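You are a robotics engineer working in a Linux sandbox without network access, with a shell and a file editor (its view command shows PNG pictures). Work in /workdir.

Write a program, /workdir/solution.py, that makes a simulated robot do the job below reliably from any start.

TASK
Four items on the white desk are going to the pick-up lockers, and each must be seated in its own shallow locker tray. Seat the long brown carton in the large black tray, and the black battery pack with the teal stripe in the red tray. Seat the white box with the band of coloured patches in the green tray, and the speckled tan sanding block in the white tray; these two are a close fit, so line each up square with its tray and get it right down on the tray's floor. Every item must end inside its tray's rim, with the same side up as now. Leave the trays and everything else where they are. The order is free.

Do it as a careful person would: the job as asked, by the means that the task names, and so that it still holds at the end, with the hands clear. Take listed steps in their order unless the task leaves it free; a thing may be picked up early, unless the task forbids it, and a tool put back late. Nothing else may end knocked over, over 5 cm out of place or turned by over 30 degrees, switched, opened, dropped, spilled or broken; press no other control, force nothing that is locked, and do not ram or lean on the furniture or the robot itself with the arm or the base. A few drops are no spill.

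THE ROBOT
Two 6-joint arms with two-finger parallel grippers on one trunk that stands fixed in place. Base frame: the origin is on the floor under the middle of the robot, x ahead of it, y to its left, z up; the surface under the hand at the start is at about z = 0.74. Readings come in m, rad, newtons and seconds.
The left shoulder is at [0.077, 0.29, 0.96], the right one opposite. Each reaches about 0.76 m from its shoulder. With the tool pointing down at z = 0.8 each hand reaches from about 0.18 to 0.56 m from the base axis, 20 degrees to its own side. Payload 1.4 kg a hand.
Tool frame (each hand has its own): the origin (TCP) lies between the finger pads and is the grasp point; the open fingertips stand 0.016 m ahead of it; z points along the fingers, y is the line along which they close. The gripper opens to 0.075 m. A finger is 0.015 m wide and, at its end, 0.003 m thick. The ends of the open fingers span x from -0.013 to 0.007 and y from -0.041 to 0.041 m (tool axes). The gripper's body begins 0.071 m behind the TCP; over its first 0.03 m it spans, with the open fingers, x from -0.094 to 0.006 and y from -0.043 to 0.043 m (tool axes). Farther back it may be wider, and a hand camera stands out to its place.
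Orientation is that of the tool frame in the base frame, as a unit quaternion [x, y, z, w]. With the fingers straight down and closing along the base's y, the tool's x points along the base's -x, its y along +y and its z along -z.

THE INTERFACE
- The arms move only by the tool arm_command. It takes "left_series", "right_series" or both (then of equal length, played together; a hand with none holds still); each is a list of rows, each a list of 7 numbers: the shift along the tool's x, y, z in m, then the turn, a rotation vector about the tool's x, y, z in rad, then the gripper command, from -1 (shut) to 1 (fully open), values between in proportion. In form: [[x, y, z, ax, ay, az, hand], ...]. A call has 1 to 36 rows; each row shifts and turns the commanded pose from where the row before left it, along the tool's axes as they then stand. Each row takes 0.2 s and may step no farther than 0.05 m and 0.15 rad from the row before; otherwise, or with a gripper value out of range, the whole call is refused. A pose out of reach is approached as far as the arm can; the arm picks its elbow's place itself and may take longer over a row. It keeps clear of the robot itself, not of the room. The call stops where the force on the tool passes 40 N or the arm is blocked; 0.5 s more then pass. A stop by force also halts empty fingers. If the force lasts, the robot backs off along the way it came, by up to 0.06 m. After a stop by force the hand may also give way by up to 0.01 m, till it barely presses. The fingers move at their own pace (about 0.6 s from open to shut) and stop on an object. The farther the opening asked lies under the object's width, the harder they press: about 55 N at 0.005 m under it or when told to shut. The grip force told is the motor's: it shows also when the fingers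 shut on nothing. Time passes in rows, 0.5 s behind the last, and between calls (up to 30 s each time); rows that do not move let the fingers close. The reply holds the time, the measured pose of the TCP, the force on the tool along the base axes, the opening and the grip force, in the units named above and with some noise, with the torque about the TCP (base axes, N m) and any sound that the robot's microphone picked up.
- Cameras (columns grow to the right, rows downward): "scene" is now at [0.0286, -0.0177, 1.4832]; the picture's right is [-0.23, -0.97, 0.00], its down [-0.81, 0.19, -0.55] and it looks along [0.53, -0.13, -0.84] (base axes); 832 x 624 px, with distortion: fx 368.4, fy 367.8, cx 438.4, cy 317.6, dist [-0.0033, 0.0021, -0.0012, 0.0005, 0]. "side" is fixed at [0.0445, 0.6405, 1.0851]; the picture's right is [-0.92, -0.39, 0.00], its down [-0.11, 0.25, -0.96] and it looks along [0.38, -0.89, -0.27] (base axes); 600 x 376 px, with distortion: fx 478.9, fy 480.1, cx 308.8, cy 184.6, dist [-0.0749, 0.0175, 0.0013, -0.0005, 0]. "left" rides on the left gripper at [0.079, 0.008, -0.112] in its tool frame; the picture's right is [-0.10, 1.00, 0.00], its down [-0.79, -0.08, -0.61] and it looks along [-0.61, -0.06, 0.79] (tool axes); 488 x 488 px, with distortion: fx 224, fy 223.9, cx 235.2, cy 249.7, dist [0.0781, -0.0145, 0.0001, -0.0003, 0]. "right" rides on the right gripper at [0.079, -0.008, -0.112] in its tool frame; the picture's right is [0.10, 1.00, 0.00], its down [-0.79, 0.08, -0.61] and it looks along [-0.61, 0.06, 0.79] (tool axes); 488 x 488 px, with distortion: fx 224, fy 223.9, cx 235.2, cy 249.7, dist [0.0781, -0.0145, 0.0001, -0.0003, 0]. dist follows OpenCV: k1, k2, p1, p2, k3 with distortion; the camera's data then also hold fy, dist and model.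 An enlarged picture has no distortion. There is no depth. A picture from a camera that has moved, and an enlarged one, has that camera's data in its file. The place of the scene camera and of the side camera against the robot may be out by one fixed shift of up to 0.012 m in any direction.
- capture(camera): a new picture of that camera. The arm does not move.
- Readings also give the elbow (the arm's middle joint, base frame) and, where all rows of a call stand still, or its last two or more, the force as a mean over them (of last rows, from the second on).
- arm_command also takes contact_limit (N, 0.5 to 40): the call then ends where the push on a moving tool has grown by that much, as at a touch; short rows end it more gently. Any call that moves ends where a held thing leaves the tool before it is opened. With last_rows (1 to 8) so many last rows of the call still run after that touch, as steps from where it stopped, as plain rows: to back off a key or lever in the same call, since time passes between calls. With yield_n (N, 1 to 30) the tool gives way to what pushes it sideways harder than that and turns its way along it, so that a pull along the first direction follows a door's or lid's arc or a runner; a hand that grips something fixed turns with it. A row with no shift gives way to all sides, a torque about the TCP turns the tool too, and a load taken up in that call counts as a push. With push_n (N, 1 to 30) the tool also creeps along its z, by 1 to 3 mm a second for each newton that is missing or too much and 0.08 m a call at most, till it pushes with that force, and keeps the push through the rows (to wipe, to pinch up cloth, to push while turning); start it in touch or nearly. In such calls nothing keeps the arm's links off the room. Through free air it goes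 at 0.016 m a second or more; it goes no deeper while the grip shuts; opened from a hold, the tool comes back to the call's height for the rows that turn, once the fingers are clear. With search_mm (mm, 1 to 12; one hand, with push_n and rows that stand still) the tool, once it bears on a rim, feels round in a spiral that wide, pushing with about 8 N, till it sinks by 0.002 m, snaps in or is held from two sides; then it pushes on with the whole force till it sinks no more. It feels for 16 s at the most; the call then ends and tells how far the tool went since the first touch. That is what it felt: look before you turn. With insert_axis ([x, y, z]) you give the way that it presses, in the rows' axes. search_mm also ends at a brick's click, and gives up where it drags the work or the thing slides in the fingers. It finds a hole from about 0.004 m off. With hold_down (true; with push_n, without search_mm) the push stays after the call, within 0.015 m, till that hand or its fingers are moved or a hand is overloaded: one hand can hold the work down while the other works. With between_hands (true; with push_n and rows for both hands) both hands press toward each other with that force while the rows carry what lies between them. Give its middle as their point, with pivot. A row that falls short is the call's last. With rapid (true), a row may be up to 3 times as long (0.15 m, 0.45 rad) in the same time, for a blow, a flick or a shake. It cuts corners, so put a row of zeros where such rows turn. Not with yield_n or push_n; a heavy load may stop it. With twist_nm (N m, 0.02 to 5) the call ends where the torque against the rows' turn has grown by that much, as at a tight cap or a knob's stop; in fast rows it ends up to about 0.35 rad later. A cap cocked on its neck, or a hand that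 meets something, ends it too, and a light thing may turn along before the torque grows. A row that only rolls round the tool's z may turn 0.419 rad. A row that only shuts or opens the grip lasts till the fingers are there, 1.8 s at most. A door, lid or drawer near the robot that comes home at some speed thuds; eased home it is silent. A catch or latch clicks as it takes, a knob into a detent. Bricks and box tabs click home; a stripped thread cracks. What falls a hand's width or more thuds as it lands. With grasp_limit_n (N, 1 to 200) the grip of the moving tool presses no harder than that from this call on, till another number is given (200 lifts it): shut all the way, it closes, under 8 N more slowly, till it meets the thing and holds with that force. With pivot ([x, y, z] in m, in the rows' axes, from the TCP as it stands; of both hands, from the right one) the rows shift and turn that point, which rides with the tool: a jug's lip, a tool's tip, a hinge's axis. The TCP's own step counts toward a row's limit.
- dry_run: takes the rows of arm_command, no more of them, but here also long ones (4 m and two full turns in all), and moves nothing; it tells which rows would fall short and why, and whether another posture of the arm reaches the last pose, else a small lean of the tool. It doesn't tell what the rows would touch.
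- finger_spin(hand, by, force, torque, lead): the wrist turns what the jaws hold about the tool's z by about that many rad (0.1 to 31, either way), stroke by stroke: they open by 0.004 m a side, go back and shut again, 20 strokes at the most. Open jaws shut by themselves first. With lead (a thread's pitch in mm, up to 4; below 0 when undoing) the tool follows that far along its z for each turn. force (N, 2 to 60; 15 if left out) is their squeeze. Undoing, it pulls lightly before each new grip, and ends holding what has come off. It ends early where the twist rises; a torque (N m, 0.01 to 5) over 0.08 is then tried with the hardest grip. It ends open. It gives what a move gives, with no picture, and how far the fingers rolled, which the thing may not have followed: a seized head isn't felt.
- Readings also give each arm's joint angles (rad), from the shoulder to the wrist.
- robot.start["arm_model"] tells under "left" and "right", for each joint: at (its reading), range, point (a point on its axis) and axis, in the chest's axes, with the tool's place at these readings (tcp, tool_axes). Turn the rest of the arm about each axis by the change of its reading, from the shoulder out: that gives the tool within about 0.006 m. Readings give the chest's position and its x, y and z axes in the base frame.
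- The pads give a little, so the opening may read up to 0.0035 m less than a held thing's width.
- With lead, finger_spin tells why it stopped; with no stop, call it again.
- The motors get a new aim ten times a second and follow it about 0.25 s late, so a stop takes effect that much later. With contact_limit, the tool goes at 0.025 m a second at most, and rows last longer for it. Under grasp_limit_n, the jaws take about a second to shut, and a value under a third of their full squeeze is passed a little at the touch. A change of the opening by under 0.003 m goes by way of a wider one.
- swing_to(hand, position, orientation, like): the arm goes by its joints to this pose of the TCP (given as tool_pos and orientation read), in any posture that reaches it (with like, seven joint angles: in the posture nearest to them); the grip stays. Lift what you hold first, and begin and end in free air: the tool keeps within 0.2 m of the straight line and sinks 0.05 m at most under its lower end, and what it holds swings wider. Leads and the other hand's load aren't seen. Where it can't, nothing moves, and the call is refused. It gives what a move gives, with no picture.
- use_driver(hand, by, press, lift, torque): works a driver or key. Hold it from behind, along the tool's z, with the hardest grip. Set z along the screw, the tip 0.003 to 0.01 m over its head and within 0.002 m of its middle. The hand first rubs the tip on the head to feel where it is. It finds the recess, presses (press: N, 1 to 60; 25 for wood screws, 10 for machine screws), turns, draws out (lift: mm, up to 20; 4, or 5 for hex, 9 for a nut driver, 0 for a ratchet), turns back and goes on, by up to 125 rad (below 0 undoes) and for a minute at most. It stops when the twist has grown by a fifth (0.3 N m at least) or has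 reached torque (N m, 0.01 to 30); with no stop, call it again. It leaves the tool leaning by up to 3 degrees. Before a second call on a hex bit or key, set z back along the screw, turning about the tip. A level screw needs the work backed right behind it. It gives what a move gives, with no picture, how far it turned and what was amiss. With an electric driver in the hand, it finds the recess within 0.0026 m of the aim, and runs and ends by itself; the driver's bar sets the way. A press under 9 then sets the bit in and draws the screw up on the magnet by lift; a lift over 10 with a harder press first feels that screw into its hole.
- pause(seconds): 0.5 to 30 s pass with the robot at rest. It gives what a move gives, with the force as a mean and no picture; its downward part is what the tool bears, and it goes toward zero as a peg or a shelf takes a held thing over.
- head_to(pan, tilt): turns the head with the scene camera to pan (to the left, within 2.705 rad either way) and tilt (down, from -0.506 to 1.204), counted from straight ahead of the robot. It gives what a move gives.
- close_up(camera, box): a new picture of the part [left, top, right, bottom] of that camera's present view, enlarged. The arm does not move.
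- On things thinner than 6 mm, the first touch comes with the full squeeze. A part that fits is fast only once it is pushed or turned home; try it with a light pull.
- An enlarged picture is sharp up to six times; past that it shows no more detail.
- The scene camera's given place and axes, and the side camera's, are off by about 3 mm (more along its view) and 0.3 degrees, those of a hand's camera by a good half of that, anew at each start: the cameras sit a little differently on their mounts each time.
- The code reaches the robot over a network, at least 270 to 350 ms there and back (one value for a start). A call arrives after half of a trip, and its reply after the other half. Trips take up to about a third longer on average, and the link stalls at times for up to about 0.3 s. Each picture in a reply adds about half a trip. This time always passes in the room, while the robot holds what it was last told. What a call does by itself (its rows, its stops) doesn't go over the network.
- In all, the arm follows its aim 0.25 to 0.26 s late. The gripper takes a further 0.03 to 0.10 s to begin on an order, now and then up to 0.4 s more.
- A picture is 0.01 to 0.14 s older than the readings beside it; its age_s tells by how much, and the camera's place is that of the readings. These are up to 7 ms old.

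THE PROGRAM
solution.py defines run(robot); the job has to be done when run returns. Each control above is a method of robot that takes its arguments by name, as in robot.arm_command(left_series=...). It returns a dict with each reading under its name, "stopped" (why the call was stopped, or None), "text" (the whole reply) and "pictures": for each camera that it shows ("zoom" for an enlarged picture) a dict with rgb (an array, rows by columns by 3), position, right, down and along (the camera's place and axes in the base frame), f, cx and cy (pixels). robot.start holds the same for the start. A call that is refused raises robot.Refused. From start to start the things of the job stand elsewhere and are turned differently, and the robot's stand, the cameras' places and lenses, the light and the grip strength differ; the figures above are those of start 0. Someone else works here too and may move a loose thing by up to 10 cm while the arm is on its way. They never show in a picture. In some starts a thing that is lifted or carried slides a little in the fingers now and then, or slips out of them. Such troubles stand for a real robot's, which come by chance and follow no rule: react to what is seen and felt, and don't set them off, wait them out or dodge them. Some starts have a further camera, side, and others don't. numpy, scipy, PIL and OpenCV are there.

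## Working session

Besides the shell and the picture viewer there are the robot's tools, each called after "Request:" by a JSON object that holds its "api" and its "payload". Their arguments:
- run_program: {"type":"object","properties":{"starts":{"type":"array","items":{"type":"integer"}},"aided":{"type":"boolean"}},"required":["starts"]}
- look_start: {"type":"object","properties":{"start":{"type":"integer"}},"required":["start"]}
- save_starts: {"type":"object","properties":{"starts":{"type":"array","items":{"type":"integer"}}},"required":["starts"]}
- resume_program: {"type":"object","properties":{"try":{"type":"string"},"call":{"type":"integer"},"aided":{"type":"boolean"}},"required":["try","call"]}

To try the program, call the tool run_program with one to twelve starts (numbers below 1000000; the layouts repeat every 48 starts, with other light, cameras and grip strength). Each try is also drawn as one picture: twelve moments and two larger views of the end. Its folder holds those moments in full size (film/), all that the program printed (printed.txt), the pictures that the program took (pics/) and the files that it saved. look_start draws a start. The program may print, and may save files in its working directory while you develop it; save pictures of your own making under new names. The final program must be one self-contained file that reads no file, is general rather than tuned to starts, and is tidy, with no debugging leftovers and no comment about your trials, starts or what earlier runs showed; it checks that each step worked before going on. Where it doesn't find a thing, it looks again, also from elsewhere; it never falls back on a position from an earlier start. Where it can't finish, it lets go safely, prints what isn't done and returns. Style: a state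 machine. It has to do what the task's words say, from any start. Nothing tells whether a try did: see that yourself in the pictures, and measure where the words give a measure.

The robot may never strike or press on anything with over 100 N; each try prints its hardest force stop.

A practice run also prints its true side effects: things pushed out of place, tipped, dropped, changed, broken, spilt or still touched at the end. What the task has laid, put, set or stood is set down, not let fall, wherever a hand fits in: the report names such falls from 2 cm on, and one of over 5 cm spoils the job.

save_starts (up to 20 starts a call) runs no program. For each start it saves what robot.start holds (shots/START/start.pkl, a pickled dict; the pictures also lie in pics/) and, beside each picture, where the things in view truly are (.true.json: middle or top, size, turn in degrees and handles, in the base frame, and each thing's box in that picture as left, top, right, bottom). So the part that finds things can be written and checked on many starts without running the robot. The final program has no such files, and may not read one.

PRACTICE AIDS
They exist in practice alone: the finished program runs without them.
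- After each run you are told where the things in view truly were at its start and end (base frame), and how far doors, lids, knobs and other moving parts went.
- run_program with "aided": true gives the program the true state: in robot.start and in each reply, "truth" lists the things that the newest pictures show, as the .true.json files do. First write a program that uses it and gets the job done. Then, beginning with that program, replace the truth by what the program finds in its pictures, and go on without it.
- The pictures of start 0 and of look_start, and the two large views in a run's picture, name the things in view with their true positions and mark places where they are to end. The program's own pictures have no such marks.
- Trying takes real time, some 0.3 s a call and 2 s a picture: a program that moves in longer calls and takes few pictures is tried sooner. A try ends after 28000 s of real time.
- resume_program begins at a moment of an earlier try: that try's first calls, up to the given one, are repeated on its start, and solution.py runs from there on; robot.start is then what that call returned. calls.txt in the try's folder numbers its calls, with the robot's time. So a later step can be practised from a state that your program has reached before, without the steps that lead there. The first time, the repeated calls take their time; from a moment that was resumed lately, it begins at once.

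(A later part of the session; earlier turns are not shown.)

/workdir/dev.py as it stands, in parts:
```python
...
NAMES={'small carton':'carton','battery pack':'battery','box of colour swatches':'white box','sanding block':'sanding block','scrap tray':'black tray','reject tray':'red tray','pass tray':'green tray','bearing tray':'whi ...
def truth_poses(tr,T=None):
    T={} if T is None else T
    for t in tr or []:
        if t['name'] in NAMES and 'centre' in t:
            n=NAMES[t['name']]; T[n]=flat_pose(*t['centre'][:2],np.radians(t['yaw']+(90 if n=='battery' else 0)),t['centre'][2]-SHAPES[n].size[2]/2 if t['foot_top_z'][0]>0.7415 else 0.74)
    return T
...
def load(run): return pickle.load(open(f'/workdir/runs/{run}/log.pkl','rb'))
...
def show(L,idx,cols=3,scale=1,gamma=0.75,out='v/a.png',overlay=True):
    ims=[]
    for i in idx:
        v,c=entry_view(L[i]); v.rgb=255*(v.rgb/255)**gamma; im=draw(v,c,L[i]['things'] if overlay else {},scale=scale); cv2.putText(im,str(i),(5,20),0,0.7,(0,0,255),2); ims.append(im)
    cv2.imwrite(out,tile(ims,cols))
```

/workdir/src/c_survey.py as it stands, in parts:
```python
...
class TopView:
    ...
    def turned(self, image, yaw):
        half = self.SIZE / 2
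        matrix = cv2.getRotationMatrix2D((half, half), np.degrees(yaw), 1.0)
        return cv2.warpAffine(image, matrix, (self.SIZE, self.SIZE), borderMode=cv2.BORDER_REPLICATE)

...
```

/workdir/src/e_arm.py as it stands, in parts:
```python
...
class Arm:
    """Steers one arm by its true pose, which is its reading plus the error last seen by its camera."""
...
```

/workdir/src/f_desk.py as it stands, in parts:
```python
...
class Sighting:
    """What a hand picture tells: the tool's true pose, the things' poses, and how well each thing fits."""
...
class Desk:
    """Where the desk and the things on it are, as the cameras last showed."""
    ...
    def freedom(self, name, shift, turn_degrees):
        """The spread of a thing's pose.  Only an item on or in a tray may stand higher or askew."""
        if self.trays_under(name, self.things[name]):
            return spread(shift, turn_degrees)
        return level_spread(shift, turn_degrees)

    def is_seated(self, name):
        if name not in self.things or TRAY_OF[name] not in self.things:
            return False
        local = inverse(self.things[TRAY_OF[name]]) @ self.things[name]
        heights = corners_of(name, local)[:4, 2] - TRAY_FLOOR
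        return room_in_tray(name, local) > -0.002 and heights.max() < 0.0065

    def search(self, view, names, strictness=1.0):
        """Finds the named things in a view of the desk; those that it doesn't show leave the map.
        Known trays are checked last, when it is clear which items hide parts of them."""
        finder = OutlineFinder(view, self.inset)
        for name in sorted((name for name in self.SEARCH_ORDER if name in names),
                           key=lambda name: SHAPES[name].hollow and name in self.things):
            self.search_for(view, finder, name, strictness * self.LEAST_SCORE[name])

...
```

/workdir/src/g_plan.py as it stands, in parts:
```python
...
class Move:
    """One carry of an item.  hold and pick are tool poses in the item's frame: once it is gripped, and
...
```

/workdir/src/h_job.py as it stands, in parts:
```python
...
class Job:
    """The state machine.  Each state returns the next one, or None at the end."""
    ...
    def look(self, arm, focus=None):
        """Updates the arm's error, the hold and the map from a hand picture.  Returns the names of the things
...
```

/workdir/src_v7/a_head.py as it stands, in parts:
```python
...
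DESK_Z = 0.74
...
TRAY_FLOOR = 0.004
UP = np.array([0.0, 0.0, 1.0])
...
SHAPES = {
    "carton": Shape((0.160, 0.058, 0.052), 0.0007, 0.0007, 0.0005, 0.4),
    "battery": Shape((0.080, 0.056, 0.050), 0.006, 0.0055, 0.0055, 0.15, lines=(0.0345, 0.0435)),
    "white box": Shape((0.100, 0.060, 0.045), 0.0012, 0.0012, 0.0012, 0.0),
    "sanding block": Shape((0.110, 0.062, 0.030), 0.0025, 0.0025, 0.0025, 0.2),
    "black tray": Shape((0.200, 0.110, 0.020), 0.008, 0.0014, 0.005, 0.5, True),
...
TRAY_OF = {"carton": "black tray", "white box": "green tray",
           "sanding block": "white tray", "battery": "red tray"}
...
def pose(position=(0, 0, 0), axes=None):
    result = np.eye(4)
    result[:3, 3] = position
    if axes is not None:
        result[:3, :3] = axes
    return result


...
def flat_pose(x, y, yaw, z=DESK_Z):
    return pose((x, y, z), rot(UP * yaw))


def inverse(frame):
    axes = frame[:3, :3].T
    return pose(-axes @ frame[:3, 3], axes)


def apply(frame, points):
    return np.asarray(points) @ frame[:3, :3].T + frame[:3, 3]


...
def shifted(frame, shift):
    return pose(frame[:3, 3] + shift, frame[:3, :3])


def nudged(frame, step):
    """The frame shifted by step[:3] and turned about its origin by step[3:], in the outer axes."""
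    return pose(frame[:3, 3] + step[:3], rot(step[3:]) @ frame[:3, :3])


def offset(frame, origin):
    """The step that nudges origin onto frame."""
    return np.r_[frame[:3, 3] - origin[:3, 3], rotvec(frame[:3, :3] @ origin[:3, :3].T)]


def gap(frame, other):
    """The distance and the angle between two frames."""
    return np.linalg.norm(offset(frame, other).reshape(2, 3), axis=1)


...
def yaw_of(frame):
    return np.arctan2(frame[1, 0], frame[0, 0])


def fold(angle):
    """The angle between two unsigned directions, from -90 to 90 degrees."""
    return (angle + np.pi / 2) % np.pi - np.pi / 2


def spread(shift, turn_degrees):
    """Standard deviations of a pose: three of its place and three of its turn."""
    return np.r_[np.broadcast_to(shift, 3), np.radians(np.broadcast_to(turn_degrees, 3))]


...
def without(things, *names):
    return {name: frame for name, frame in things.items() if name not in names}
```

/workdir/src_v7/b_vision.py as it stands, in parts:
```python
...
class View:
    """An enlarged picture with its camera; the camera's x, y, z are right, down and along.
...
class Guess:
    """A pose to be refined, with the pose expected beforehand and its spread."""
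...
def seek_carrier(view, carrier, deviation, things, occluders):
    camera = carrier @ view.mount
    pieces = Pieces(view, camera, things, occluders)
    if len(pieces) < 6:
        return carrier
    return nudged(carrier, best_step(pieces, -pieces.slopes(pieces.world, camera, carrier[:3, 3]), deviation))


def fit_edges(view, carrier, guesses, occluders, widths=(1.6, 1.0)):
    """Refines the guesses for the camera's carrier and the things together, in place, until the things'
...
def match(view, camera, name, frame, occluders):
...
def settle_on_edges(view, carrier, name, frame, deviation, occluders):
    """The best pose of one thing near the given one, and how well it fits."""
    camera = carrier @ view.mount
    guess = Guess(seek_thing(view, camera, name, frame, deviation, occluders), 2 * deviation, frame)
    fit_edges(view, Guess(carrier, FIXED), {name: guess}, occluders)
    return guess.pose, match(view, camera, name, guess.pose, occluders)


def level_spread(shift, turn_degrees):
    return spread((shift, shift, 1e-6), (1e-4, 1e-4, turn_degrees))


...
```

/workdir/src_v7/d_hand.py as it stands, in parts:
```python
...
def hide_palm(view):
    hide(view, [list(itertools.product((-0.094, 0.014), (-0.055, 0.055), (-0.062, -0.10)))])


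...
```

```bash
cd /workdir && cat > sq.py <<'E'
# sequential replay of the looks with a held item: python sq.py variant item firstrun
from dev import *
import sys,re
np.set_printoptions(precision=1,suppress=True)
variant,item,first=sys.argv[1],sys.argv[2],int(sys.argv[3])
if os.path.exists('var.py'): exec(open('var.py').read())
def states(run):
    S={};st=None
    for l in open(f'runs/{run}/out.txt'):
        m=re.match(r'\[(\d+) t=(\d+)\] (\w+)',l)
        if m: st=m.group(3)
        m=re.search(r'look#(\d+)',l)
        if m: S[int(m.group(1))]=st
    return S
out=[]
for d in sorted(glob.glob('runs/0*/log.pkl')):
    run=d.split('/')[1]
    if int(run[:3])<first or (len(sys.argv)>4 and not any(run.endswith(x) for x in sys.argv[4].split(','))): continue
    L=load(run); S=states(run); J=None
    segs=[];cur=[]
    for i,e in enumerate(L):
        if e['kind']=='look' and e['hold'] is not None and e['name'].endswith(item): cur.append(i)
        elif cur and e['kind']=='look': segs.append(cur); cur=[]
    if cur: segs.append(cur)
    for seg in segs:
        if not any(S[i]=='lower' for i in seg): continue
        b=L[seg[0]]['before']; n=L[seg[0]]['name']
        J=Job.__new__(Job); J.desk=Desk(); J.desk.corner=L[seg[0]]['corner']; J.desk.things=dict(b['things']); J.hard_to_see=set(b['hard']); J.hold=b['hold']; J.base=TRAY_OF[n]
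        for k in TRAY_OF:
            if k!=n and J.desk.is_seated(k): f=J.desk.things[k]; J.desk.things[k]=flat_pose(*f[:2,3],yaw_of(f),DESK_Z+TRAY_FLOOR) if 'L' in variant else f
        a=Arm.__new__(Arm); a.error=b['error'].copy(); a.last_seen=b['last_seen']; prev=None; res=[]
        for i in seg[:22]:
            e=L[i]; a.side=e['side']; a.mount=e['mount']
            if prev is not None:
                for k,f in e['before']['things'].items():
                    if k not in prev or gap(f,prev[k])[0]>0.008: J.desk.things[k]=f
            prev=e['things']
            a.reply={a.side+'_orientation':Rotation.from_matrix(e['reading'][:3,:3]).as_quat(),a.side+'_tool_pos':e['reading'][:3,3],a.side+'_grip_width':e['opening']}
            def picture():
                v=View(e['pic'],a.mount); v.camera=a.tool@a.mount; hide_palm(v); return v
            a.picture=picture; J.move=Move(n,a,None,None,None,0); J.state=S[i]
            J.look(a,e['focus'])
            T={NAMES.get(t['name']):t for t in e['truth'] or [] if 'centre' in t}
            if S[i] in('align','tuck_in','lower') and n in T and TRAY_OF[n] in T:
                tr=J.desk.things[TRAY_OF[n]]; loc=inverse(tr)@J.desk.things[n]
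                if np.linalg.norm(loc[:2,3])>0.04: continue
                c=np.array(T[n]['centre'])-T[TRAY_OF[n]]['centre']; c[2]=T[n]['centre'][2]-DESK_Z
                d=(tr[:3,:3].T@c-apply(loc,UP*SHAPES[n].size[2]/2))*1000
                dy=np.degrees(fold(np.radians(T[n]['yaw']+(90 if n=='battery' else 0)-T[TRAY_OF[n]]['yaw'])-yaw_of(loc)))
                res.append((S[i],i,np.r_[d,dy]))
        if res:
            out.append((run,res)); A=np.array([r[2] for r in res if r[0]!='align'] or [np.zeros(4)])
            print(run,'worst',A[np.abs(A).argmax(0),range(4)],flush=True)
pickle.dump(out,open(f'sq_{variant}_{item}.pkl','wb'))
for st in('align','tuck_in','lower'):
    A=np.array([r[2] for _,res in out for r in res if r[0]==st])
    if len(A): print(variant,st,len(A),'mean',A.mean(0),'sd',A.std(0),'p90',np.percentile(np.abs(A),90,axis=0),'max',np.abs(A).max(0))
E
cat > var.py <<'E'
_in_hand=Job.item_in_hand
if 'S' in variant:
    def item_in_hand(self,view):
        found=_in_hand(self,view)
        if self.state not in('tuck_in','lower'): return found
        name,to_tool=self.move.name,inverse(self.move.arm.tool)
        others={o:to_tool@f for o,f in without(self.desk.things,name).items()}
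        exp=inverse(self.hold)
        a,b=(match(view,view.mount,name,f,others).edges for f in(exp,found))
        if os.environ.get('V'): print('      ',self.state,round(a,2),round(b,2),offset(found,exp)[:3]*1000,np.degrees(offset(found,exp)[3:]))
        return found if b>a+0.15 else exp
    Job.item_in_hand=item_in_hand
if 'L' in variant or 'M' in variant:
    def sighting(self, view, tool, deviation, expected, held):
        things = without(self.things, *held)
        for scale in (1.0, 0.4):
            occluders = {name: tool @ frame for name, frame in held.items()}
            tool = seek_carrier(view, tool, deviation * scale, things, occluders)
        hand = Guess(tool, 1.5 * deviation, expected)
        def free(name):
            s=(0.0005,0.3) if 'M' in variant and held and name!=TRAY_OF[list(held)[0]] else (0.0015,0.8)
            return level_spread(*s) if 'L' in variant and name in TRAY_OF and self.is_seated(name) else self.freedom(name,*s)
        guesses = {name: Guess(frame, free(name)) for name, frame in things.items()}
        fit_edges(view, hand, guesses, occluders)
        things = {name: guess.pose for name, guess in guesses.items()}
        camera, everything = hand.pose @ view.mount, {**things, **occluders}
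        fits = {name: match(view, camera, name, frame, everything) for name, frame in things.items()}
        return Sighting(hand.pose, things, fits)
    Desk.sighting=sighting
E
export OMP_NUM_THREADS=1 OPENBLAS_NUM_THREADS=1
(time python sq.py A block 15 > sqA.txt 2>&1) 2>&1 | grep real & python sq.py SL block 15 > sqSL.txt 2>&1; wait; paste <(cut -c1-60 sqA.txt) <(cut -c1-60 sqSL.txt) | head -50; tail -3 sqA.txt sqSL.txt
```

```text
real	1m13.970s
016_start20 worst [367.2 -61.7  -3.3  19.5]	016_start20 worst [369.6 -65.9  -3.6  18.6]
016_start20 worst [ 2.7 -0.2 -3.3  2.2]	016_start20 worst [ 2.8 -0.1 -3.7  2.3]
016_start21 worst [ 1.6 -1.4 -1.7  0.7]	016_start21 worst [-2.5 -1.4  1.3  0.3]
016_start22 worst [-0.8 -0.4  2.3 -0.3]	016_start22 worst [-1.5 -0.3  2.8  0.5]
016_start23 worst [-0.4  0.3  2.   0.5]	016_start23 worst [ 0.3 -1.  -0.8 -0.7]
016_start24 worst [ 2.1 -2.1 -1.7  0.7]	016_start24 worst [-1.9 -0.5  2.5 -0.4]
016_start25 worst [-1.  -1.7 -1.6  1.7]	016_start25 worst [-2.  -1.3  2.4 -1.1]
017_start26 worst [-1.2 -0.8  2.6  0.3]	017_start26 worst [-1.3 -0.6  2.6 -0.3]
017_start27 worst [-1.1 -2.1  3.7  0.2]	017_start27 worst [-1.5 -1.3  3.5 -0.4]
017_start28 worst [ 1.  -0.6  1.1  0.7]	017_start28 worst [-0.6 -0.8  2.4  1.3]
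017_start29 worst [-0.5 -1.7 -2.9 -0.4]	017_start29 worst [-0.7 -1.7 -2.5 -0.3]
017_start30 worst [ 0.9 -1.7 -2.4  0.2]	017_start30 worst [-1.2 -0.9  1.9  0.3]
017_start31 worst [-1.1 -0.4  1.2 -0.6]	017_start31 worst [-1.1  0.4  1.6 -0.5]
017_start68 worst [-2.4 -1.9  2.6  1.3]	017_start68 worst [-2.3 -0.8  2.6 -0.2]
020_start57 worst [-2.  -0.6  2.6  0.1]	020_start57 worst [-1.7  0.4  2.1  0.1]
020_start71 worst [-1.3 -0.7  1.8  0.8]	020_start71 worst [-0.8 -1.5 -1.3  0.6]
020_start78 worst [ 1.1 -0.5  1.3 -0.5]	020_start78 worst [-1.5 -0.6  1.6  0.5]
020_start79 worst [-1.3  0.5  1.9 -0.6]	020_start79 worst [-1.3  0.5  1.5 -0.7]
022_start36 worst [-2.3 -0.5  3.2  1.2]	022_start36 worst [-2.  -0.4  2.4  0.7]
022_start37 worst [-2.   0.1  2.8  0.9]	022_start37 worst [-2.4  0.4  2.5  0.5]
023_start116 worst [-1.8 -0.4  2.4  0.5]	023_start116 worst [-2.5 -0.3  3.1  0.4]
023_start119 worst [-1.2 -0.8  2.2  1. ]	023_start119 worst [-1.5 -1.   2.5  0.7]
023_start127 worst [-1.2  0.3  1.8  0.4]	023_start127 worst [-1.8  0.3  1.7  0.4]
023_start53 worst [ 1.2 -1.5 -1.2  1. ]	023_start53 worst [-2.2  0.5  2.1 -0.2]
023_start55 worst [ 4.3 -4.2  8.6 -5. ]	023_start55 worst [-2.9 -6.6 11.5 -8.5]
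023_start59 worst [-4.4  0.6  2.7  0.5]	023_start59 worst [-3.1  0.6  2.8  0.3]
023_start60 worst [-2.  -0.5  2.3  0.5]	023_start60 worst [-2.5 -0.4  2.6  0.3]
023_start67 worst [ 3.4 -1.7 -8.1  1.1]	023_start67 worst [-0.8 -9.4 -2.8  1.7]
023_start75 worst [-1.6 -0.7  3.2 -0.2]	023_start75 worst [-1.3 -0.5  2.7 -0.3]
023_start76 worst [-1.6 -0.9  3.8  0.8]	023_start76 worst [-0.7 -0.3  1.5  0.8]
023_start84 worst [-3.3  0.5  2.6  1.4]	023_start84 worst [-2.   0.5  2.4  0.9]
023_start85 worst [-2.2  0.4  3.1  1. ]	023_start85 worst [-2.8  0.4  2.6  0.8]
A align 67 mean [-0.7 -0.2  0.3  0.2] sd [1.4 0.7 2.4 0.6] p	SL align 67 mean [-1.  -0.2  0.8  0.2] sd [1.1 1.5 1.2 0.6] 
A tuck_in 73 mean [19.6 -3.8  0.6  1.2] sd [83.6 13.7  2.4  	SL tuck_in 73 mean [19.3 -4.1  1.   0.9] sd [84.2 14.7  2.  
A lower 36 mean [ 9.8 -2.   0.7  0.9] sd [60.4  9.3  2.8  3.	SL lower 36 mean [ 9.1 -2.4  1.4  0.6] sd [60.9 10.   2.3  3tail: option used in invalid context -- 3
```

```bash
cd /workdir && export OMP_NUM_THREADS=1 OPENBLAS_NUM_THREADS=1; V=1 python sq.py SL block 23 start55,start67 | cut -c1-150; python -c "
from dev import *
L=load('023_start55'); show(L,[29,30,31,32,33,34],3,0.8,1.3,'v/a.png'); show(L,[29,30,31,32,33,34],3,0.8,1.3,'v/b.png',False)"
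```

```text
       tuck_in 0.48 0.56 [-1.  -0.4 -0.2] [0.5 0.6 0.1]
       tuck_in 0.48 0.51 [-1.  -0.4 -0.2] [ 0.6  0.6 -0.4]
       tuck_in 0.48 0.64 [ 7.1  7.  -0.8] [-8.1  7.5 -3.4]
       tuck_in 0.54 0.57 [ 0.2 -0.1  0.2] [-0.   0.   0.3]
       lower 0.44 0.6 [ 3.8 -0.3  1.3] [ 0.6  0.8 -1.3]
023_start55 worst [-2.9 -6.6 11.5 -8.5]
       tuck_in 0.51 0.66 [0.1 0.  1.4] [ 0.8 -0.  -0. ]
       tuck_in 0.65 0.67 [-0.2 -0.2  0.4] [ 0.7 -0.  -0. ]
       lower 0.6 0.62 [-0.4 -0.3  0.9] [ 0.6 -0.4  0.4]
       lower 0.55 0.59 [-0.1 -0.4  0.7] [0.9 0.4 0.2]
       lower 0.6 0.63 [-0.3 -0.2  0.9] [ 0.5 -0.2  0.3]
       tuck_in 0.27 0.73 [-3.5  0.1 -2.5] [  1.3 -11.5  -0.7]
023_start67 worst [-0.8 -9.4 -2.8  1.7]
SL align 8 mean [-0.2 -2.4 -0.3  0.5] sd [1.4 3.6 0.9 0.6] p90 [1.9 8.4 1.5 1.2] max [2.7 8.9 1.5 1.5]
SL tuck_in 7 mean [ 0.1 -4.2  1.4 -1.6] sd [1.8 3.8 4.  3.7] p90 [2.9 8.3 7.  7.1] max [2.9 9.4 8.2 8.5]
SL lower 4 mean [ 0.3 -4.7  2.4 -0.8] sd [1.  1.6 5.3 2.5] p90 [1.5 6.4 8.4 3.9] max [ 1.9  6.6 11.5  5.1]
```

View /workdir/v/a.png

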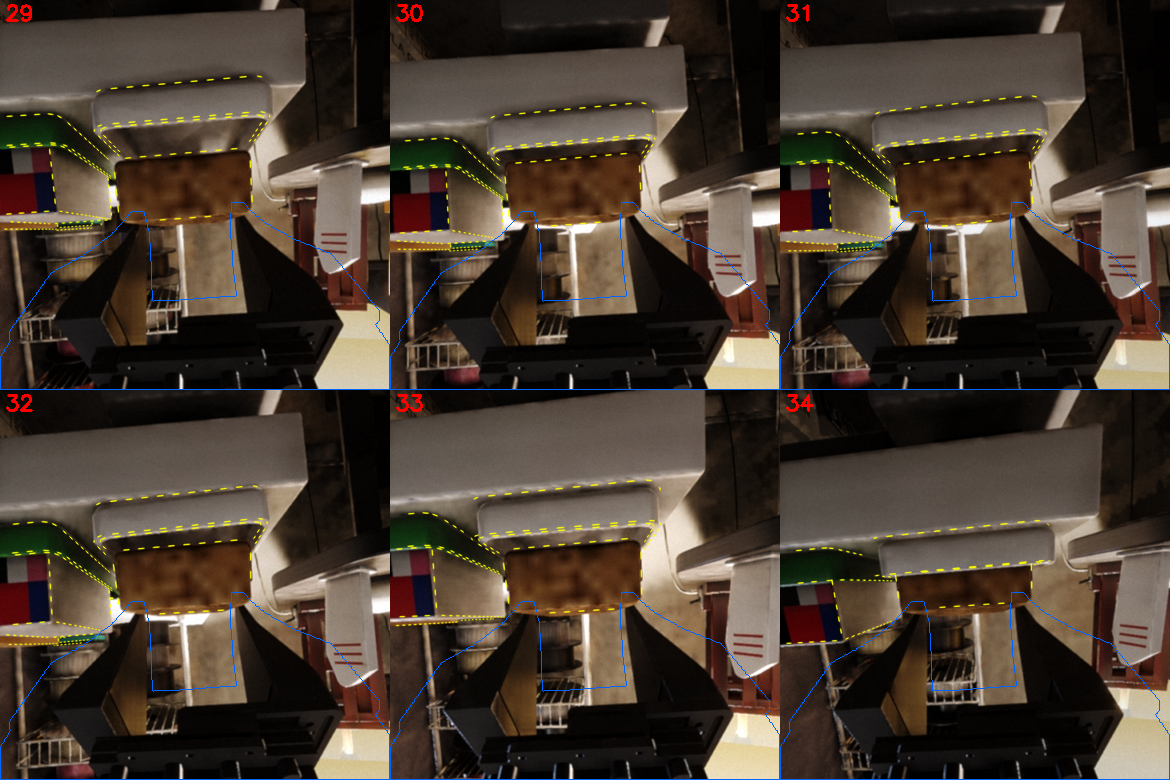

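```bash
cd /workdir && export OMP_NUM_THREADS=1 OPENBLAS_NUM_THREADS=1; cat > tw.py <<'E'
from dev import *
import re,sys
np.set_printoptions(precision=1,suppress=True)
def states(run):
    S={};st=None
    for l in open(f'runs/{run}/out.txt'):
        m=re.match(r'\[(\d+) t=(\d+)\] (\w+)',l)
        if m: st=m.group(3)
        m=re.search(r'look#(\d+)',l)
        if m: S[int(m.group(1))]=st
    return S
N=0
for d in sorted(glob.glob('runs/0*/log.pkl')):
    run=d.split('/')[1]
    if int(run[:3])<15: continue
    L=load(run); S=states(run)
    for i,e in enumerate(L):
        if e['kind']=='look' and e['hold'] is not None:
            N+=1
            d=offset(inverse(e['hold']),inverse(e['before']['hold'])); r=np.degrees(d[3:])
            y=inverse(e['hold'])[:3,1]; sk=np.degrees(np.arccos(abs(y[1])))
            if np.hypot(r[0],r[2])>3.5 or np.linalg.norm(d[:3])>0.005 or abs(r[1])>4:
                T=truth_poses(e['truth']); n=e['name']; s=''
                if n in T:
                    ref=[k for k in T if k!=n and k in e['things']]
                    off=np.mean([(T[k]-e['things'][k])[:3,3] for k in ref],axis=0) if ref else np.zeros(3); off[2]=0
                    t=[t for t in e['truth'] if NAMES.get(t['name'])==n][0]; tool=nudged(e['reading'],e['error'])
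                    for h in(e['before']['hold'],e['hold']):
                        f=tool@inverse(h); s+=f" {(np.array(t['centre'])-off-apply(f,UP*SHAPES[n].size[2]/2))*1000}/{np.degrees(fold(yaw_of(T[n])-yaw_of(f))):.0f}"
                print(run[:3],run[9:],i,S[i],e['name'][-7:],d[:3]*1000,r,f'skew {sk:.0f} w{(e["opening"]-SHAPES[e["name"]].size[1])*1000:.1f}',s)
print(N)
E
python tw.py
```

```text
016 20 50 lift battery [-0.3  5.5  2.2] [-9.   1.8  8.3] skew 12 w5.2  [52.2 -5.   1.5]/3 [51.8 -7.8  3.1]/1
016 20 85 lift g block [-2.6 -0.2 -1.8] [-2.8 -2.8 -2.6] skew 4 w1.5  [ 5.3  4.2 -5.8]/7 [ 6.   4.2 -8.9]/3
016 24 44 lift battery [-3.7 -1.6 -2.3] [4.9 0.6 0.7] skew 5 w0.9  [-1.5 -1.6  4.9]/-4 [-1.8 -0.5  0.6]/1
017 27 24 tuck_in g block [-1.3  0.1  5.3] [-0.3 -1.8  0.2] skew 0 w-1.0  [ 1.  -1.2 -2.2]/-0 [ 0.  -1.2  3. ]/-0
017 30 8 route ite box [ 6.4 -0.5 24. ] [0.8 4.2 0.1] skew 1 w-1.6  [  2.7  -0.7 -23.4]/-0 [0.4 0.3 1.5]/0
017 30 118 route battery [8.6 0.6 6.8] [-0.3 -0.1 -0.1] skew 1 w-0.2  [ -2.7   0.2 -13.2]/-0 [-1.7  0.2 -2.2]/-0
017 30 171 align battery [5.4 0.3 2.9] [-0.   1.5  0.3] skew 0 w-0.2  [-19.   -7.9   0.7]/0 [-18.8  -7.8   6.8]/0
017 68 7 route ite box [ 5.9  1.5 21.2] [ -1.8 -10.3   0.6] skew 2 w-1.5  [  1.    0.4 -20.8]/-0 [-0.6  0.1  0.9]/-0
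017 68 32 lift carton [ 2.7 -9.1 16.5] [11.3  0.6 -0.2] skew 11 w-0.9  [ -2.6   1.1 -21.2]/-0 [ 0.5  4.6 -4.2]/-0
017 68 46 lift battery [0.4 2.1 1.2] [-2.  -0.1  3.3] skew 4 w1.1  [-2.8  0.5 -2.1]/1 [-2.7 -0.2 -1. ]/1
019 31 12 lift battery [1.6 7.4 6.3] [-7.9 -0.3  0.5] skew 8 w2.0  [ -1.2 -29.9  -9.8]/0 [  0.2 -28.3  -2.2]/1
019 31 48 lift battery [4.1 4.6 1.3] [-4.2  7.9 -1.1] skew 4 w0.2  [ -0.9 -28.9  -0.1]/1 [  2.  -31.5   4.4]/-2
020 71 4 lift ite box [-4.9 -0.6 -0.9] [-0.5 -0.8  0.2] skew 1 w-1.5  [ 3.5 -0.8  1.3]/0 [-0.2  1.  -1.1]/0
020 79 45 lift battery [-0.2  1.9  1.7] [-3.8 -0.8  0.3] skew 4 w1.6  [-0.4  1.9 -5. ]/1 [-0.7  2.1 -3.3]/1
022 36 69 lower battery [ 2.7 -0.1  6.1] [ 0.1 -2.5 -0. ] skew 0 w-0.2  [ 1.5  0.4 -6.7]/-3 [-0.5  0.5 -0.5]/-4
023 116 4 lift ite box [-5.  -1.6 -2.6] [-0.3 -0.9  0.1] skew 0 w-1.3  [ 1.6 -1.9  5.1]/-1 [-0.7  0.9  0.6]/-1
023 116 51 lift battery [ 8.7 -4.7  0.2] [3.6 9.9 0.6] skew 4 w0.5  [-3.6 -8.8 -7.2]/-1 [-0.  -8.6  0.6]/1
023 127 4 lift ite box [ 5.6  1.5 18.7] [-0.2 -0.5 -0.5] skew 1 w-1.3  [  2.1   0.9 -19.2]/-1 [-0.7  0.2  0.1]/-1
023 127 46 lift battery [-0.8  6.6  9.3] [-8.4 -2.2 -0.5] skew 8 w2.3  [ -0.1  -0.5 -13.2]/0 [-0.5  0.3 -3.2]/-0
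023 53 51 lift battery [5.6 2.8 0.3] [-4.1  7.9  2. ] skew 5 w1.0  [-3.5 -0.4 -3.8]/1 [-3.2 -1.   1.3]/-1
023 55 32 tuck_in g block [6.3 3.  1.7] [-4.2  6.5  0.5] skew 3 w-1.1  [ 7.1 -2.5 -1.6]/-0 [ 8.2 -4.9  4.6]/-4
023 55 56 lift battery [6.7 3.1 4.2] [-2.6  9.4  5.8] skew 6 w2.0  [-2.3  4.1 -9.6]/1 [-4.   3.  -1.8]/6
023 59 17 route g block [ 5.5 -0.6  7. ] [ 1.1  2.8 -0.8] skew 1 w-1.2  [-0.5  1.2 -8. ]/-0 [-0.1  1.3  0.8]/-1
023 60 52 route battery [10.3 -4.1  8.7] [0.1 5.  5.6] skew 6 w5.6  [ 5.   1.6 -5. ]/-16 [7.1 6.  9.2]/-13
023 60 60 lower battery [ 3.6 -0.1  3. ] [4.8 5.6 4. ] skew 11 w5.6  [-9.   5.9  3.9]/-10 [-11.7   5.8   8.7]/-3
023 60 61 lower battery [6.4 2.9 3.4] [ 3.6  3.9 -1.2] skew 12 w5.2  [-13.    4.    8.5]/-2 [-12.9   0.2  16. ]/0
023 67 17 route g block [ 0.4  3.3 -2.5] [-9.  -0.  -0.8] skew 10 w2.6  [-1.5  0.8  2.1]/0 [-0.1  0.7  0.2]/0
023 67 37 tuck_in g block [-6.3 -0.3 -0.9] [  0.6 -10.   -0.5] skew 12 w1.0  [ 3.5 -3.5 -8.5]/4 [-0.4 -3.5 -8.1]/1
023 67 39 tuck_in g block [-1.2 -1.1 -4.9] [ 0.6 -8.9  1.1] skew 12 w0.7  [-1.5 -3.2 -6. ]/2 [ -2.4  -3.3 -10.1]/1
023 67 50 lower g block [ 0.6 -1.  -4.7] [ 1.4 -6.7  1.4] skew 10 w0.4  [-1.1 -3.3 -6.3]/2 [ -1.6  -3.6 -10.7]/1
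023 75 45 lift battery [1.1 0.6 0.8] [-2.4 -0.2  2.9] skew 4 w1.5  [ 1.   0.7 -3.8]/2 [ 0.1  1.3 -2.5]/2
023 76 63 lift battery [21.6 -0.7 28.1] [0.1 0.2 0.3] skew 0 w-0.6  [ -9.6  -3.9 -34.4]/-0 [-1.4  1.4 -0.4]/-0
023 84 12 lift ite box [13.3 -0.8  1.5] [ 0.2 10.6 -0. ] skew 0 w-1.2  [-7.3 -0.8 -7.1]/-1 [-1.7  0.2  1.6]/-1
023 84 52 lift battery [-2.5  6.   0.1] [-2.7 -2.5  8. ] skew 8 w3.0  [0.9 0.9 1. ]/-2 [ 2.3 -1.5 -0.3]/-1
023 84 59 align battery [ 6.8 -3.  -5.5] [ 1.2 12.3 -6.6] skew 2 w0.9  [ 1.5 -4.4 -4.6]/-1 [ 3.9 -3.  -0.9]/-1
023 84 79 lift battery [3.3 6.1 8.7] [-6.4  4.1  3.9] skew 8 w2.4  [ 6.9  3.7 -7. ]/5 [-0.4  1.2  1. ]/3
023 84 80 route battery [12.1  0.8 -7.5] [ 0.3 15.5  2.2] skew 9 w1.7  [-6.5 -0.8 -5.4]/-3 [-0.5  1.4  2.2]/1
023 84 106 lift battery [2.7 5.6 8.7] [-5.7  3.6  3.5] skew 7 w2.2  [ 7.5  3.8 -5.9]/5 [0.1 1.3 1.5]/3
023 84 130 lift battery [2.7 1.1 6. ] [-0.2 -2.  -0.1] skew 0 w-0.2  [ 1.1  0.7 -7.8]/0 [ 1.4 -0.3 -1.2]/-0
1567/workdir/tw.py:21: RuntimeWarning: invalid value encountered in arccos
  y=inverse(e['hold'])[:3,1]; sk=np.degrees(np.arccos(abs(y[1])))
```

```bash
cd /workdir && export OMP_NUM_THREADS=1 OPENBLAS_NUM_THREADS=1; python - <<'E'
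s=open('var.py').read()
s=s.replace("_in_hand=Job.item_in_hand\n","""if 'T' in variant:
    def item_in_hand(self, view):
        name, to_tool = self.move.name, inverse(self.move.arm.tool)
        others = {other: to_tool @ frame for other, frame in without(self.desk.things, name).items()}
        askew = self.move.arm.opening > SHAPES[name].size[1] - 0.0005
        freedom = np.ones(6) if askew else np.array([1, 0.6, 1, 0.25, 1, 0.25])
        expected, near, far = inverse(self.hold), spread(0.001, 0.7) * freedom, spread((0.004, 0.0015, 0.004), (2.5, 4, 2.5)) * freedom
        def best_of(starts):
            frame, _ = max((settle_on_edges(view, pose(), name, start, far, others) for start in starts),
                           key=lambda found: found[1].certainty)
            return settle_on_edges(view, pose(), name, frame, 2 * near, others)
        best, to_beat = expected, 0.35
        for frame, fit in (settle_on_edges(view, pose(), name, expected, near, others), best_of([expected])):
            if fit.edges > to_beat:
                best, to_beat = frame, fit.edges + 0.06
        if to_beat < 0.61:
            slides = [shifted(turned(pitch=swivel) @ expected, -drop * to_tool[:3, 2])
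                      for drop in (0.0, 0.011, 0.022, 0.033) for swivel in (0, -11, 11)]
            twists = [turned(roll, 0, yaw) @ expected for roll, yaw in itertools.product(range(-14, 15, 7), repeat=2)]
            frame, fit = best_of(slides + twists * askew)
            if fit.certainty > max(to_beat, 0.48):
                best = frame
        return best
    Job.item_in_hand=item_in_hand
_in_hand=Job.item_in_hand
""")
open('var.py','w').write(s)
s=open('sq.py').read()
s=s.replace("                dy=np","                if np.abs(d[:2]).max()>30: continue\n                dy=np")
open('sq.py','w').write(s)
E
run(){ python sq.py $1 $2 15 > sq$1_$2.txt 2>&1; }
(run A block; run TL block; run TSLM block) & (run T block; run TSL block; run TLM block); wait; for v in A T TL TSL TLM TSLM; do tail -n 3 sq${v}_block.txt; done
```

```text
A align 67 mean [-0.7 -0.2  0.3  0.2] sd [1.4 0.7 2.4 0.6] p90 [2.3 1.3 2.7 0.7] max [4.  2.  8.8 2.4]
A tuck_in 69 mean [-0.5 -0.5  0.8  0.2] sd [1.4 0.9 2.3 0.8] p90 [2.2 1.7 3.4 1.1] max [4.3 4.2 8.1 5. ]
A lower 35 mean [-0.4 -0.4  0.8  0.3] sd [1.4 0.8 2.8 0.6] p90 [2.8 1.3 3.5 1.1] max [4.4 3.5 8.6 1.7]
T align 67 mean [-0.7 -0.2  0.3  0.1] sd [1.4 0.7 2.4 0.5] p90 [2.4 1.3 2.7 0.7] max [4.  2.  8.8 2.4]
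T tuck_in 69 mean [-0.6 -0.4  0.7  0.2] sd [1.2 0.8 2.  0.5] p90 [2.1 1.4 3.  0.9] max [3.6 3.7 8.1 2.2]
T lower 35 mean [-0.3 -0.3  0.5  0.4] sd [1.3 0.7 2.4 0.6] p90 [2.7 1.2 3.  1. ] max [3.5 2.5 7.1 1.9]
TL align 67 mean [-1.  -0.3  0.7  0.1] sd [1.2 1.5 1.4 0.5] p90 [2.3 0.8 2.1 0.7] max [4.  8.9 4.2 2.4]
TL tuck_in 69 mean [-0.7 -0.4  1.   0.3] sd [1.  1.4 1.6 0.5] p90 [2.  1.2 2.6 0.9] max [2.9 9.4 3.5 2.2]
TL lower 35 mean [-0.5 -0.5  1.   0.4] sd [0.9 0.9 1.6 0.6] p90 [1.2 1.8 2.6 1. ] max [3.2 3.3 3.5 2.6]
TSL align 67 mean [-1.  -0.3  0.7  0.1] sd [1.2 1.5 1.4 0.5] p90 [2.3 0.8 2.1 0.6] max [4.  8.9 4.2 2.4]
TSL tuck_in 69 mean [-1.  -0.4  0.9  0.2] sd [1.1 1.5 1.6 0.5] p90 [2.3 1.1 2.6 0.8] max [5.2 9.4 3.7 2.3]
TSL lower 35 mean [-1.3 -0.6  1.1  0.3] sd [1.1 1.2 1.6 0.6] p90 [2.7 1.6 2.8 1. ] max [4.5 5.9 3.6 2.8]
TLM align 67 mean [-0.8 -0.1  0.6  0.1] sd [1.6 0.6 1.7 0.6] p90 [2.6 0.8 2.3 0.7] max [4.8 2.5 5.2 2.4]
TLM tuck_in 69 mean [-0.6 -0.2  0.9  0.3] sd [1.3 0.6 1.5 0.7] p90 [2.  0.8 2.5 0.9] max [6.4 2.  5.3 4.5]
TLM lower 35 mean [-0.2 -0.4  0.7  0.3] sd [1.5 0.7 1.9 0.6] p90 [2.4 1.4 2.8 1. ] max [5.2 1.9 4.3 2.7]
TSLM align 67 mean [-1.1  0.   0.8  0.1] sd [1.2 0.4 1.3 0.5] p90 [2.3 0.7 2.  0.6] max [4.  1.2 4.2 2.4]
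TSLM tuck_in 69 mean [-1.  -0.1  1.   0.1] sd [1.1 0.5 1.5 0.5] p90 [2.3 0.8 2.6 0.8] max [5.4 1.7 3.6 2.4]
TSLM lower 35 mean [-1.3 -0.4  0.9  0.3] sd [1.1 0.6 1.5 0.6] p90 [2.7 1.3 2.5 0.9] max [4.7 1.7 2.9 2.9]
```

```bash
cd /workdir && export OMP_NUM_THREADS=1 OPENBLAS_NUM_THREADS=1; python - <<'E'
import pickle,numpy as np
np.set_printoptions(precision=1,suppress=True)
R={v:pickle.load(open(f'sq_{v}_block.pkl','rb')) for v in('A','TL','TLM','TSLM')}
for k,(run,res) in enumerate(R['A']):
    if any(np.abs(np.array([r[2] for r in R[v][k][1]])).max()>3.9 for v in R):
        print(run)
        for j,r in enumerate(res): print('  ',r[0][:5],r[1],*[f'{str(R[v][k][1][j][2]):26s}' for v in R if j<len(R[v][k][1])])
E
python -c "
from dev import *
L=load('023_start67'); show(L,[26,27,28,29,30,32,33,34,35],3,0.8,1.0,'v/a.png')"
```

```text
016_start20
   align 97 [ 2.3  0.9 -3.4  2.4]      [ 2.4  0.8 -3.4  2.4]      [ 2.3  0.8 -3.3  2.4]      [ 2.3  0.8 -3.3  2.4]     
   align 98 [ 4.   0.8 -4.2  2.2]      [ 4.   0.8 -4.2  2.2]      [ 4.   0.7 -4.2  2.2]      [ 4.   0.7 -4.2  2.2]     
   tuck_ 99 [ 2.7 -0.1 -3.3  2.2]      [ 2.9 -0.1 -3.4  2.2]      [ 2.8 -0.1 -3.4  2.3]      [ 2.7 -0.1 -3.6  2.4]     
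   tuck_ 100 [-1.1 -0.2 -2.2  0.3]      [ 0.2  0.2 -3.   0.1]      [ 0.   0.1 -2.8  0.2]      [ 0.2  0.1 -3.   0.2]     
   lower 101 [-1.   0.1 -2.  -0.3]      [-0.4  0.2 -2.1 -0.2]      [-0.6  0.2 -2.  -0.1]      [-0.5 -0.  -1.6 -0.4]     
023_start55
   align 28 [1.5 0.8 0.6 0.7]          [ 1.6  0.3  0.6 -0. ]      [1.5 0.3 0.6 0. ]          [1.5 0.3 0.6 0. ]         
   align 29 [ 2.6 -0.5  1.5  0.7]      [ 2.8 -0.8  1.5  0.2]      [ 2.8 -0.8  1.5  0.2]      [ 2.8 -0.8  1.5  0.2]     
   tuck_ 30 [ 1.6  0.2 -1.   0.2]      [ 1.6 -0.4 -0.8 -0.7]      [ 1.7 -0.4 -0.9 -0.6]      [ 2.5 -0.4 -0.1 -0.8]     
   tuck_ 31 [ 3.3 -0.9 -1.2 -0.6]      [1.1 0.9 1.2 0.9]          [1.  0.9 1.2 0.8]          [0.  0.9 1.3 0.7]         
   tuck_ 32 [ 4.3 -4.2  4.6 -5. ]      [ 1.   0.   0.9 -0.3]      [ 0.9  0.1  0.9 -0.2]      [-0.4  0.   1.  -0.1]     
   tuck_ 33 [-3.5 -3.   8.  -2. ]      [-1.9  0.5  2.2  1.6]      [-1.8  0.1  2.4  1.8]      [-5.4  0.1  2.6  1.9]     
   lower 34 [-2.6 -3.5  8.6 -1.2]      [-2.  -1.7  2.9  2.6]      [-2.4 -1.9  2.9  2.7]      [-4.7 -0.4  2.1  2.9]     
023_start59
   align 23 [-2.3  0.3  1.8 -0.5]      [-2.3  0.3  1.8 -0.6]      [-2.2  0.3  1.7 -0.6]      [-2.2  0.3  1.7 -0.6]     
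   align 24 [-2.1 -0.   2.   0.2]      [-2.2  0.   2.   0.1]      [-2.2  0.   2.   0.1]      [-2.2  0.   2.   0.1]     
   tuck_ 25 [-1.9  0.1  1.9 -0. ]      [-2.1  0.2  2.2 -0. ]      [-2.   0.1  1.9 -0.1]      [-2.3  0.1  2.  -0.2]     
   tuck_ 26 [-2.3  0.4  2.1  0.1]      [-2.1  0.4  2.   0. ]      [-2.2  0.4  2.   0. ]      [-2.2  0.4  1.9 -0. ]     
   lower 27 [-4.4  0.6  2.7  0.5]      [-1.2  0.6  2.5  0.4]      [-1.1  0.6  2.4  0.4]      [-3.3  0.6  2.9  0.2]     
023_start67
   align 26 [-0.2 -0.5 -1.2  0.5]      [-0.3 -0.8 -1.1  0.5]      [-0.6 -1.2 -0.1  0.6]      [-0.6 -1.2 -0.1  0.6]     
   align 27 [-0.9 -0.  -1.2  0.6]      [-1.1 -8.2 -0.7  1.1]      [-1.1 -0.   0.2  0.7]      [-1.1 -0.   0.2  0.7]     
   align 28 [-1.3  0.3 -1.2  1. ]      [-1.5 -8.9 -0.4  1.5]      [-1.5  0.3  0.1  1.1]      [-1.5  0.3  0.1  1.1]     
   tuck_ 29 [ 0.3  0.5 -2.3  0.6]      [-0.8 -9.4 -1.4  1. ]      [ 0.3  0.5 -0.8  0.6]      [ 0.3  0.5 -0.8  0.6]     
   tuck_ 30 [-0.4  0.  -4.1  1.1]      [-0.3 -6.5 -1.8  1.5]      [-0.2 -0.2 -1.1  1.3]      [-0.1 -0.2 -1.9  1.3]     
   lower 31 [-0.3 -0.6 -3.2  0.5]      [-0.7 -3.3  0.9  0.7]      [-0.5 -0.5  0.1  0.8]      [-0.2 -1.  -1.   0.6]     
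   lower 32 [ 3.  -1.  -6.2  0.2]      [-0.7 -2.3  1.5  0.5]      [ 4.5 -1.6 -3.6 -0.4]      [-0.3 -0.5 -0.8  0.4]     
   lower 33 [ 3.4 -1.2 -7.1  0.8]      [-0.4 -2.4  0.7  0.7]      [ 5.2 -1.5 -4.3 -0. ]      [-0.1 -0.2 -1.3  0.9]     
   align 34 [ 2.9 -1.6 -8.6  0.1]      [-0.8 -0.6 -1.1  0.4]      [ 4.6 -2.3 -4.3 -0.7]      [-0.8 -0.7 -1.7  0.4]     
   align 35 [ 3.4 -2.  -8.8 -1.4]      [-1.6 -0.4 -0.4 -0.7]      [ 4.8 -2.5 -5.1 -1.8]      [-1.5 -0.7 -1.1 -0.3]     
   align 36 [ 2.4 -1.4 -7.6 -0.9]      [-0.8 -0.6 -0.6 -0.1]      [ 4.3 -2.3 -5.2 -1.3]      [-0.8 -0.2 -0.5 -0.4]     
   tuck_ 37 [ 1.7 -1.7 -8.1 -0.1]      [-0.6 -1.4 -2.6 -0.3]      [ 6.4 -2.  -5.3  4.5]      [-0.6 -1.5 -2.8 -0.2]     
```

View /workdir/v/a.png

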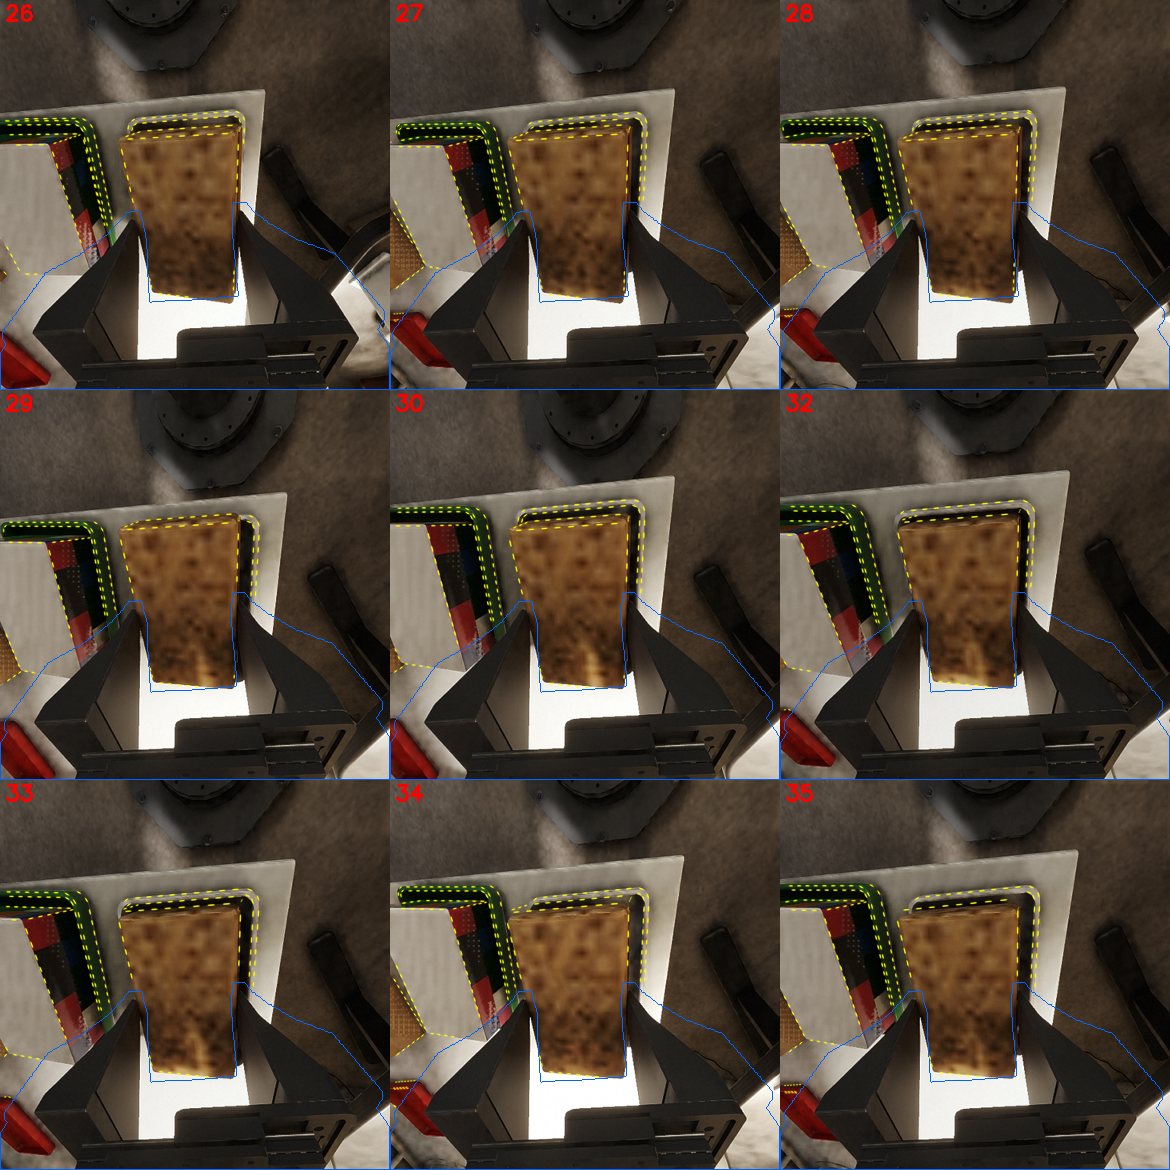

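```bash
cd /workdir && export OMP_NUM_THREADS=1 OPENBLAS_NUM_THREADS=1; python - <<'E'
s=open('var.py').read()
s=s.replace("best, to_beat = frame, fit.edges + 0.06","best, to_beat = frame, fit.edges + (0.15 if 'R' in variant and self.state in('tuck_in','lower') else 0.06)")
s=s.replace("if to_beat < 0.61:","if to_beat < 0.61 + 0.09 * ('R' in variant and self.state in('tuck_in','lower')):")
s+='''
if 'F' in variant:
    import inspect,textwrap
    src=open('src/h_job.py').read(); a=src.index('    def look('); b=src.index('    def item_in_hand')
    exec(textwrap.dedent(src[a:b]).replace('and fit.count > 12:','and fit.count > 12 and fit.edges*fit.count>fits[focus].edges*fits[focus].count+1:')); Job.look=look
'''
open('var.py','w').write(s)
E
run(){ python sq.py $1 $2 15 > sq$1_$2.txt 2>&1; }
(run TLF block; run TLFRM block; run A battery ) & (run TLFR block; run TLFR battery; run TLFRM battery); wait; for v in TLF TLFR TLFRM; do tail -n 3 sq${v}_block.txt; done; for v in A TLFR TLFRM; do tail -n 2 sq${v}_battery.txt; done
```

```text
TLF align 67 mean [-0.9 -0.1  0.5  0.1] sd [1.4 0.6 1.9 0.6] p90 [2.3 0.8 2.1 0.7] max [4.4 2.3 5.8 2.4]
TLF tuck_in 69 mean [-0.6 -0.2  0.9  0.3] sd [1.3 0.6 1.7 0.7] p90 [2.1 1.  2.6 0.9] max [6.2 2.  5.6 4.4]
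TLF lower 35 mean [-0.2 -0.4  0.7  0.4] sd [1.5 0.7 2.  0.6] p90 [2.2 1.5 2.8 1. ] max [5.3 1.8 4.3 2.6]
TLFR align 67 mean [-1.   0.   0.7  0.1] sd [1.2 0.4 1.4 0.5] p90 [2.3 0.8 2.1 0.6] max [4.  1.2 4.2 2.4]
TLFR tuck_in 69 mean [-0.7 -0.2  1.   0.2] sd [1.  0.6 1.6 0.5] p90 [2.  1.  2.6 0.9] max [2.9 1.9 3.5 2.2]
TLFR lower 35 mean [-0.5 -0.3  0.9  0.4] sd [0.9 0.7 1.6 0.6] p90 [1.2 1.4 2.6 1. ] max [3.2 1.8 3.5 2.6]
TLFRM align 67 mean [-1.1  0.   0.8  0.1] sd [1.2 0.4 1.3 0.5] p90 [2.3 0.7 2.  0.6] max [4.  1.2 4.2 2.4]
TLFRM tuck_in 69 mean [-0.7 -0.2  0.9  0.2] sd [1.  0.5 1.4 0.5] p90 [2.  0.8 2.5 0.9] max [2.8 1.8 3.4 2.3]
TLFRM lower 35 mean [-0.5 -0.3  0.9  0.4] sd [0.9 0.6 1.5 0.6] p90 [1.8 1.3 2.5 1. ] max [3.2 1.9 3.1 2.7]
A align 125 mean [-2.4  0.3  0.9 -0.3] sd [4.  0.8 1.4 1.2] p90 [3.8 1.4 2.4 1.9] max [18.8  2.2  7.8  3.4]
A lower 47 mean [-1.6  0.1  0.9 -0.5] sd [1.4 0.7 0.9 1.2] p90 [3.2 1.1 2.  1.6] max [3.8 2.  2.6 4.1]
TLFR align 125 mean [-2.4  0.3  0.9 -0.3] sd [4.  0.7 1.4 1.2] p90 [3.6 1.4 2.3 2.1] max [18.8  2.2  7.8  3.4]
TLFR lower 47 mean [-1.6  0.   0.9 -0.5] sd [1.3 0.7 0.9 1.2] p90 [3.  1.1 2.  1.7] max [3.8 2.  2.6 4.1]
TLFRM align 125 mean [-2.4  0.3  0.9 -0.3] sd [4.  0.8 1.4 1.3] p90 [3.8 1.4 2.3 2.2] max [18.8  2.2  7.8  3.4]
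TLFRM lower 47 mean [-1.6  0.   0.9 -0.5] sd [1.3 0.7 0.9 1.2] p90 [3.  1.1 2.  2. ] max [3.8 2.  2.6 4.1]
```

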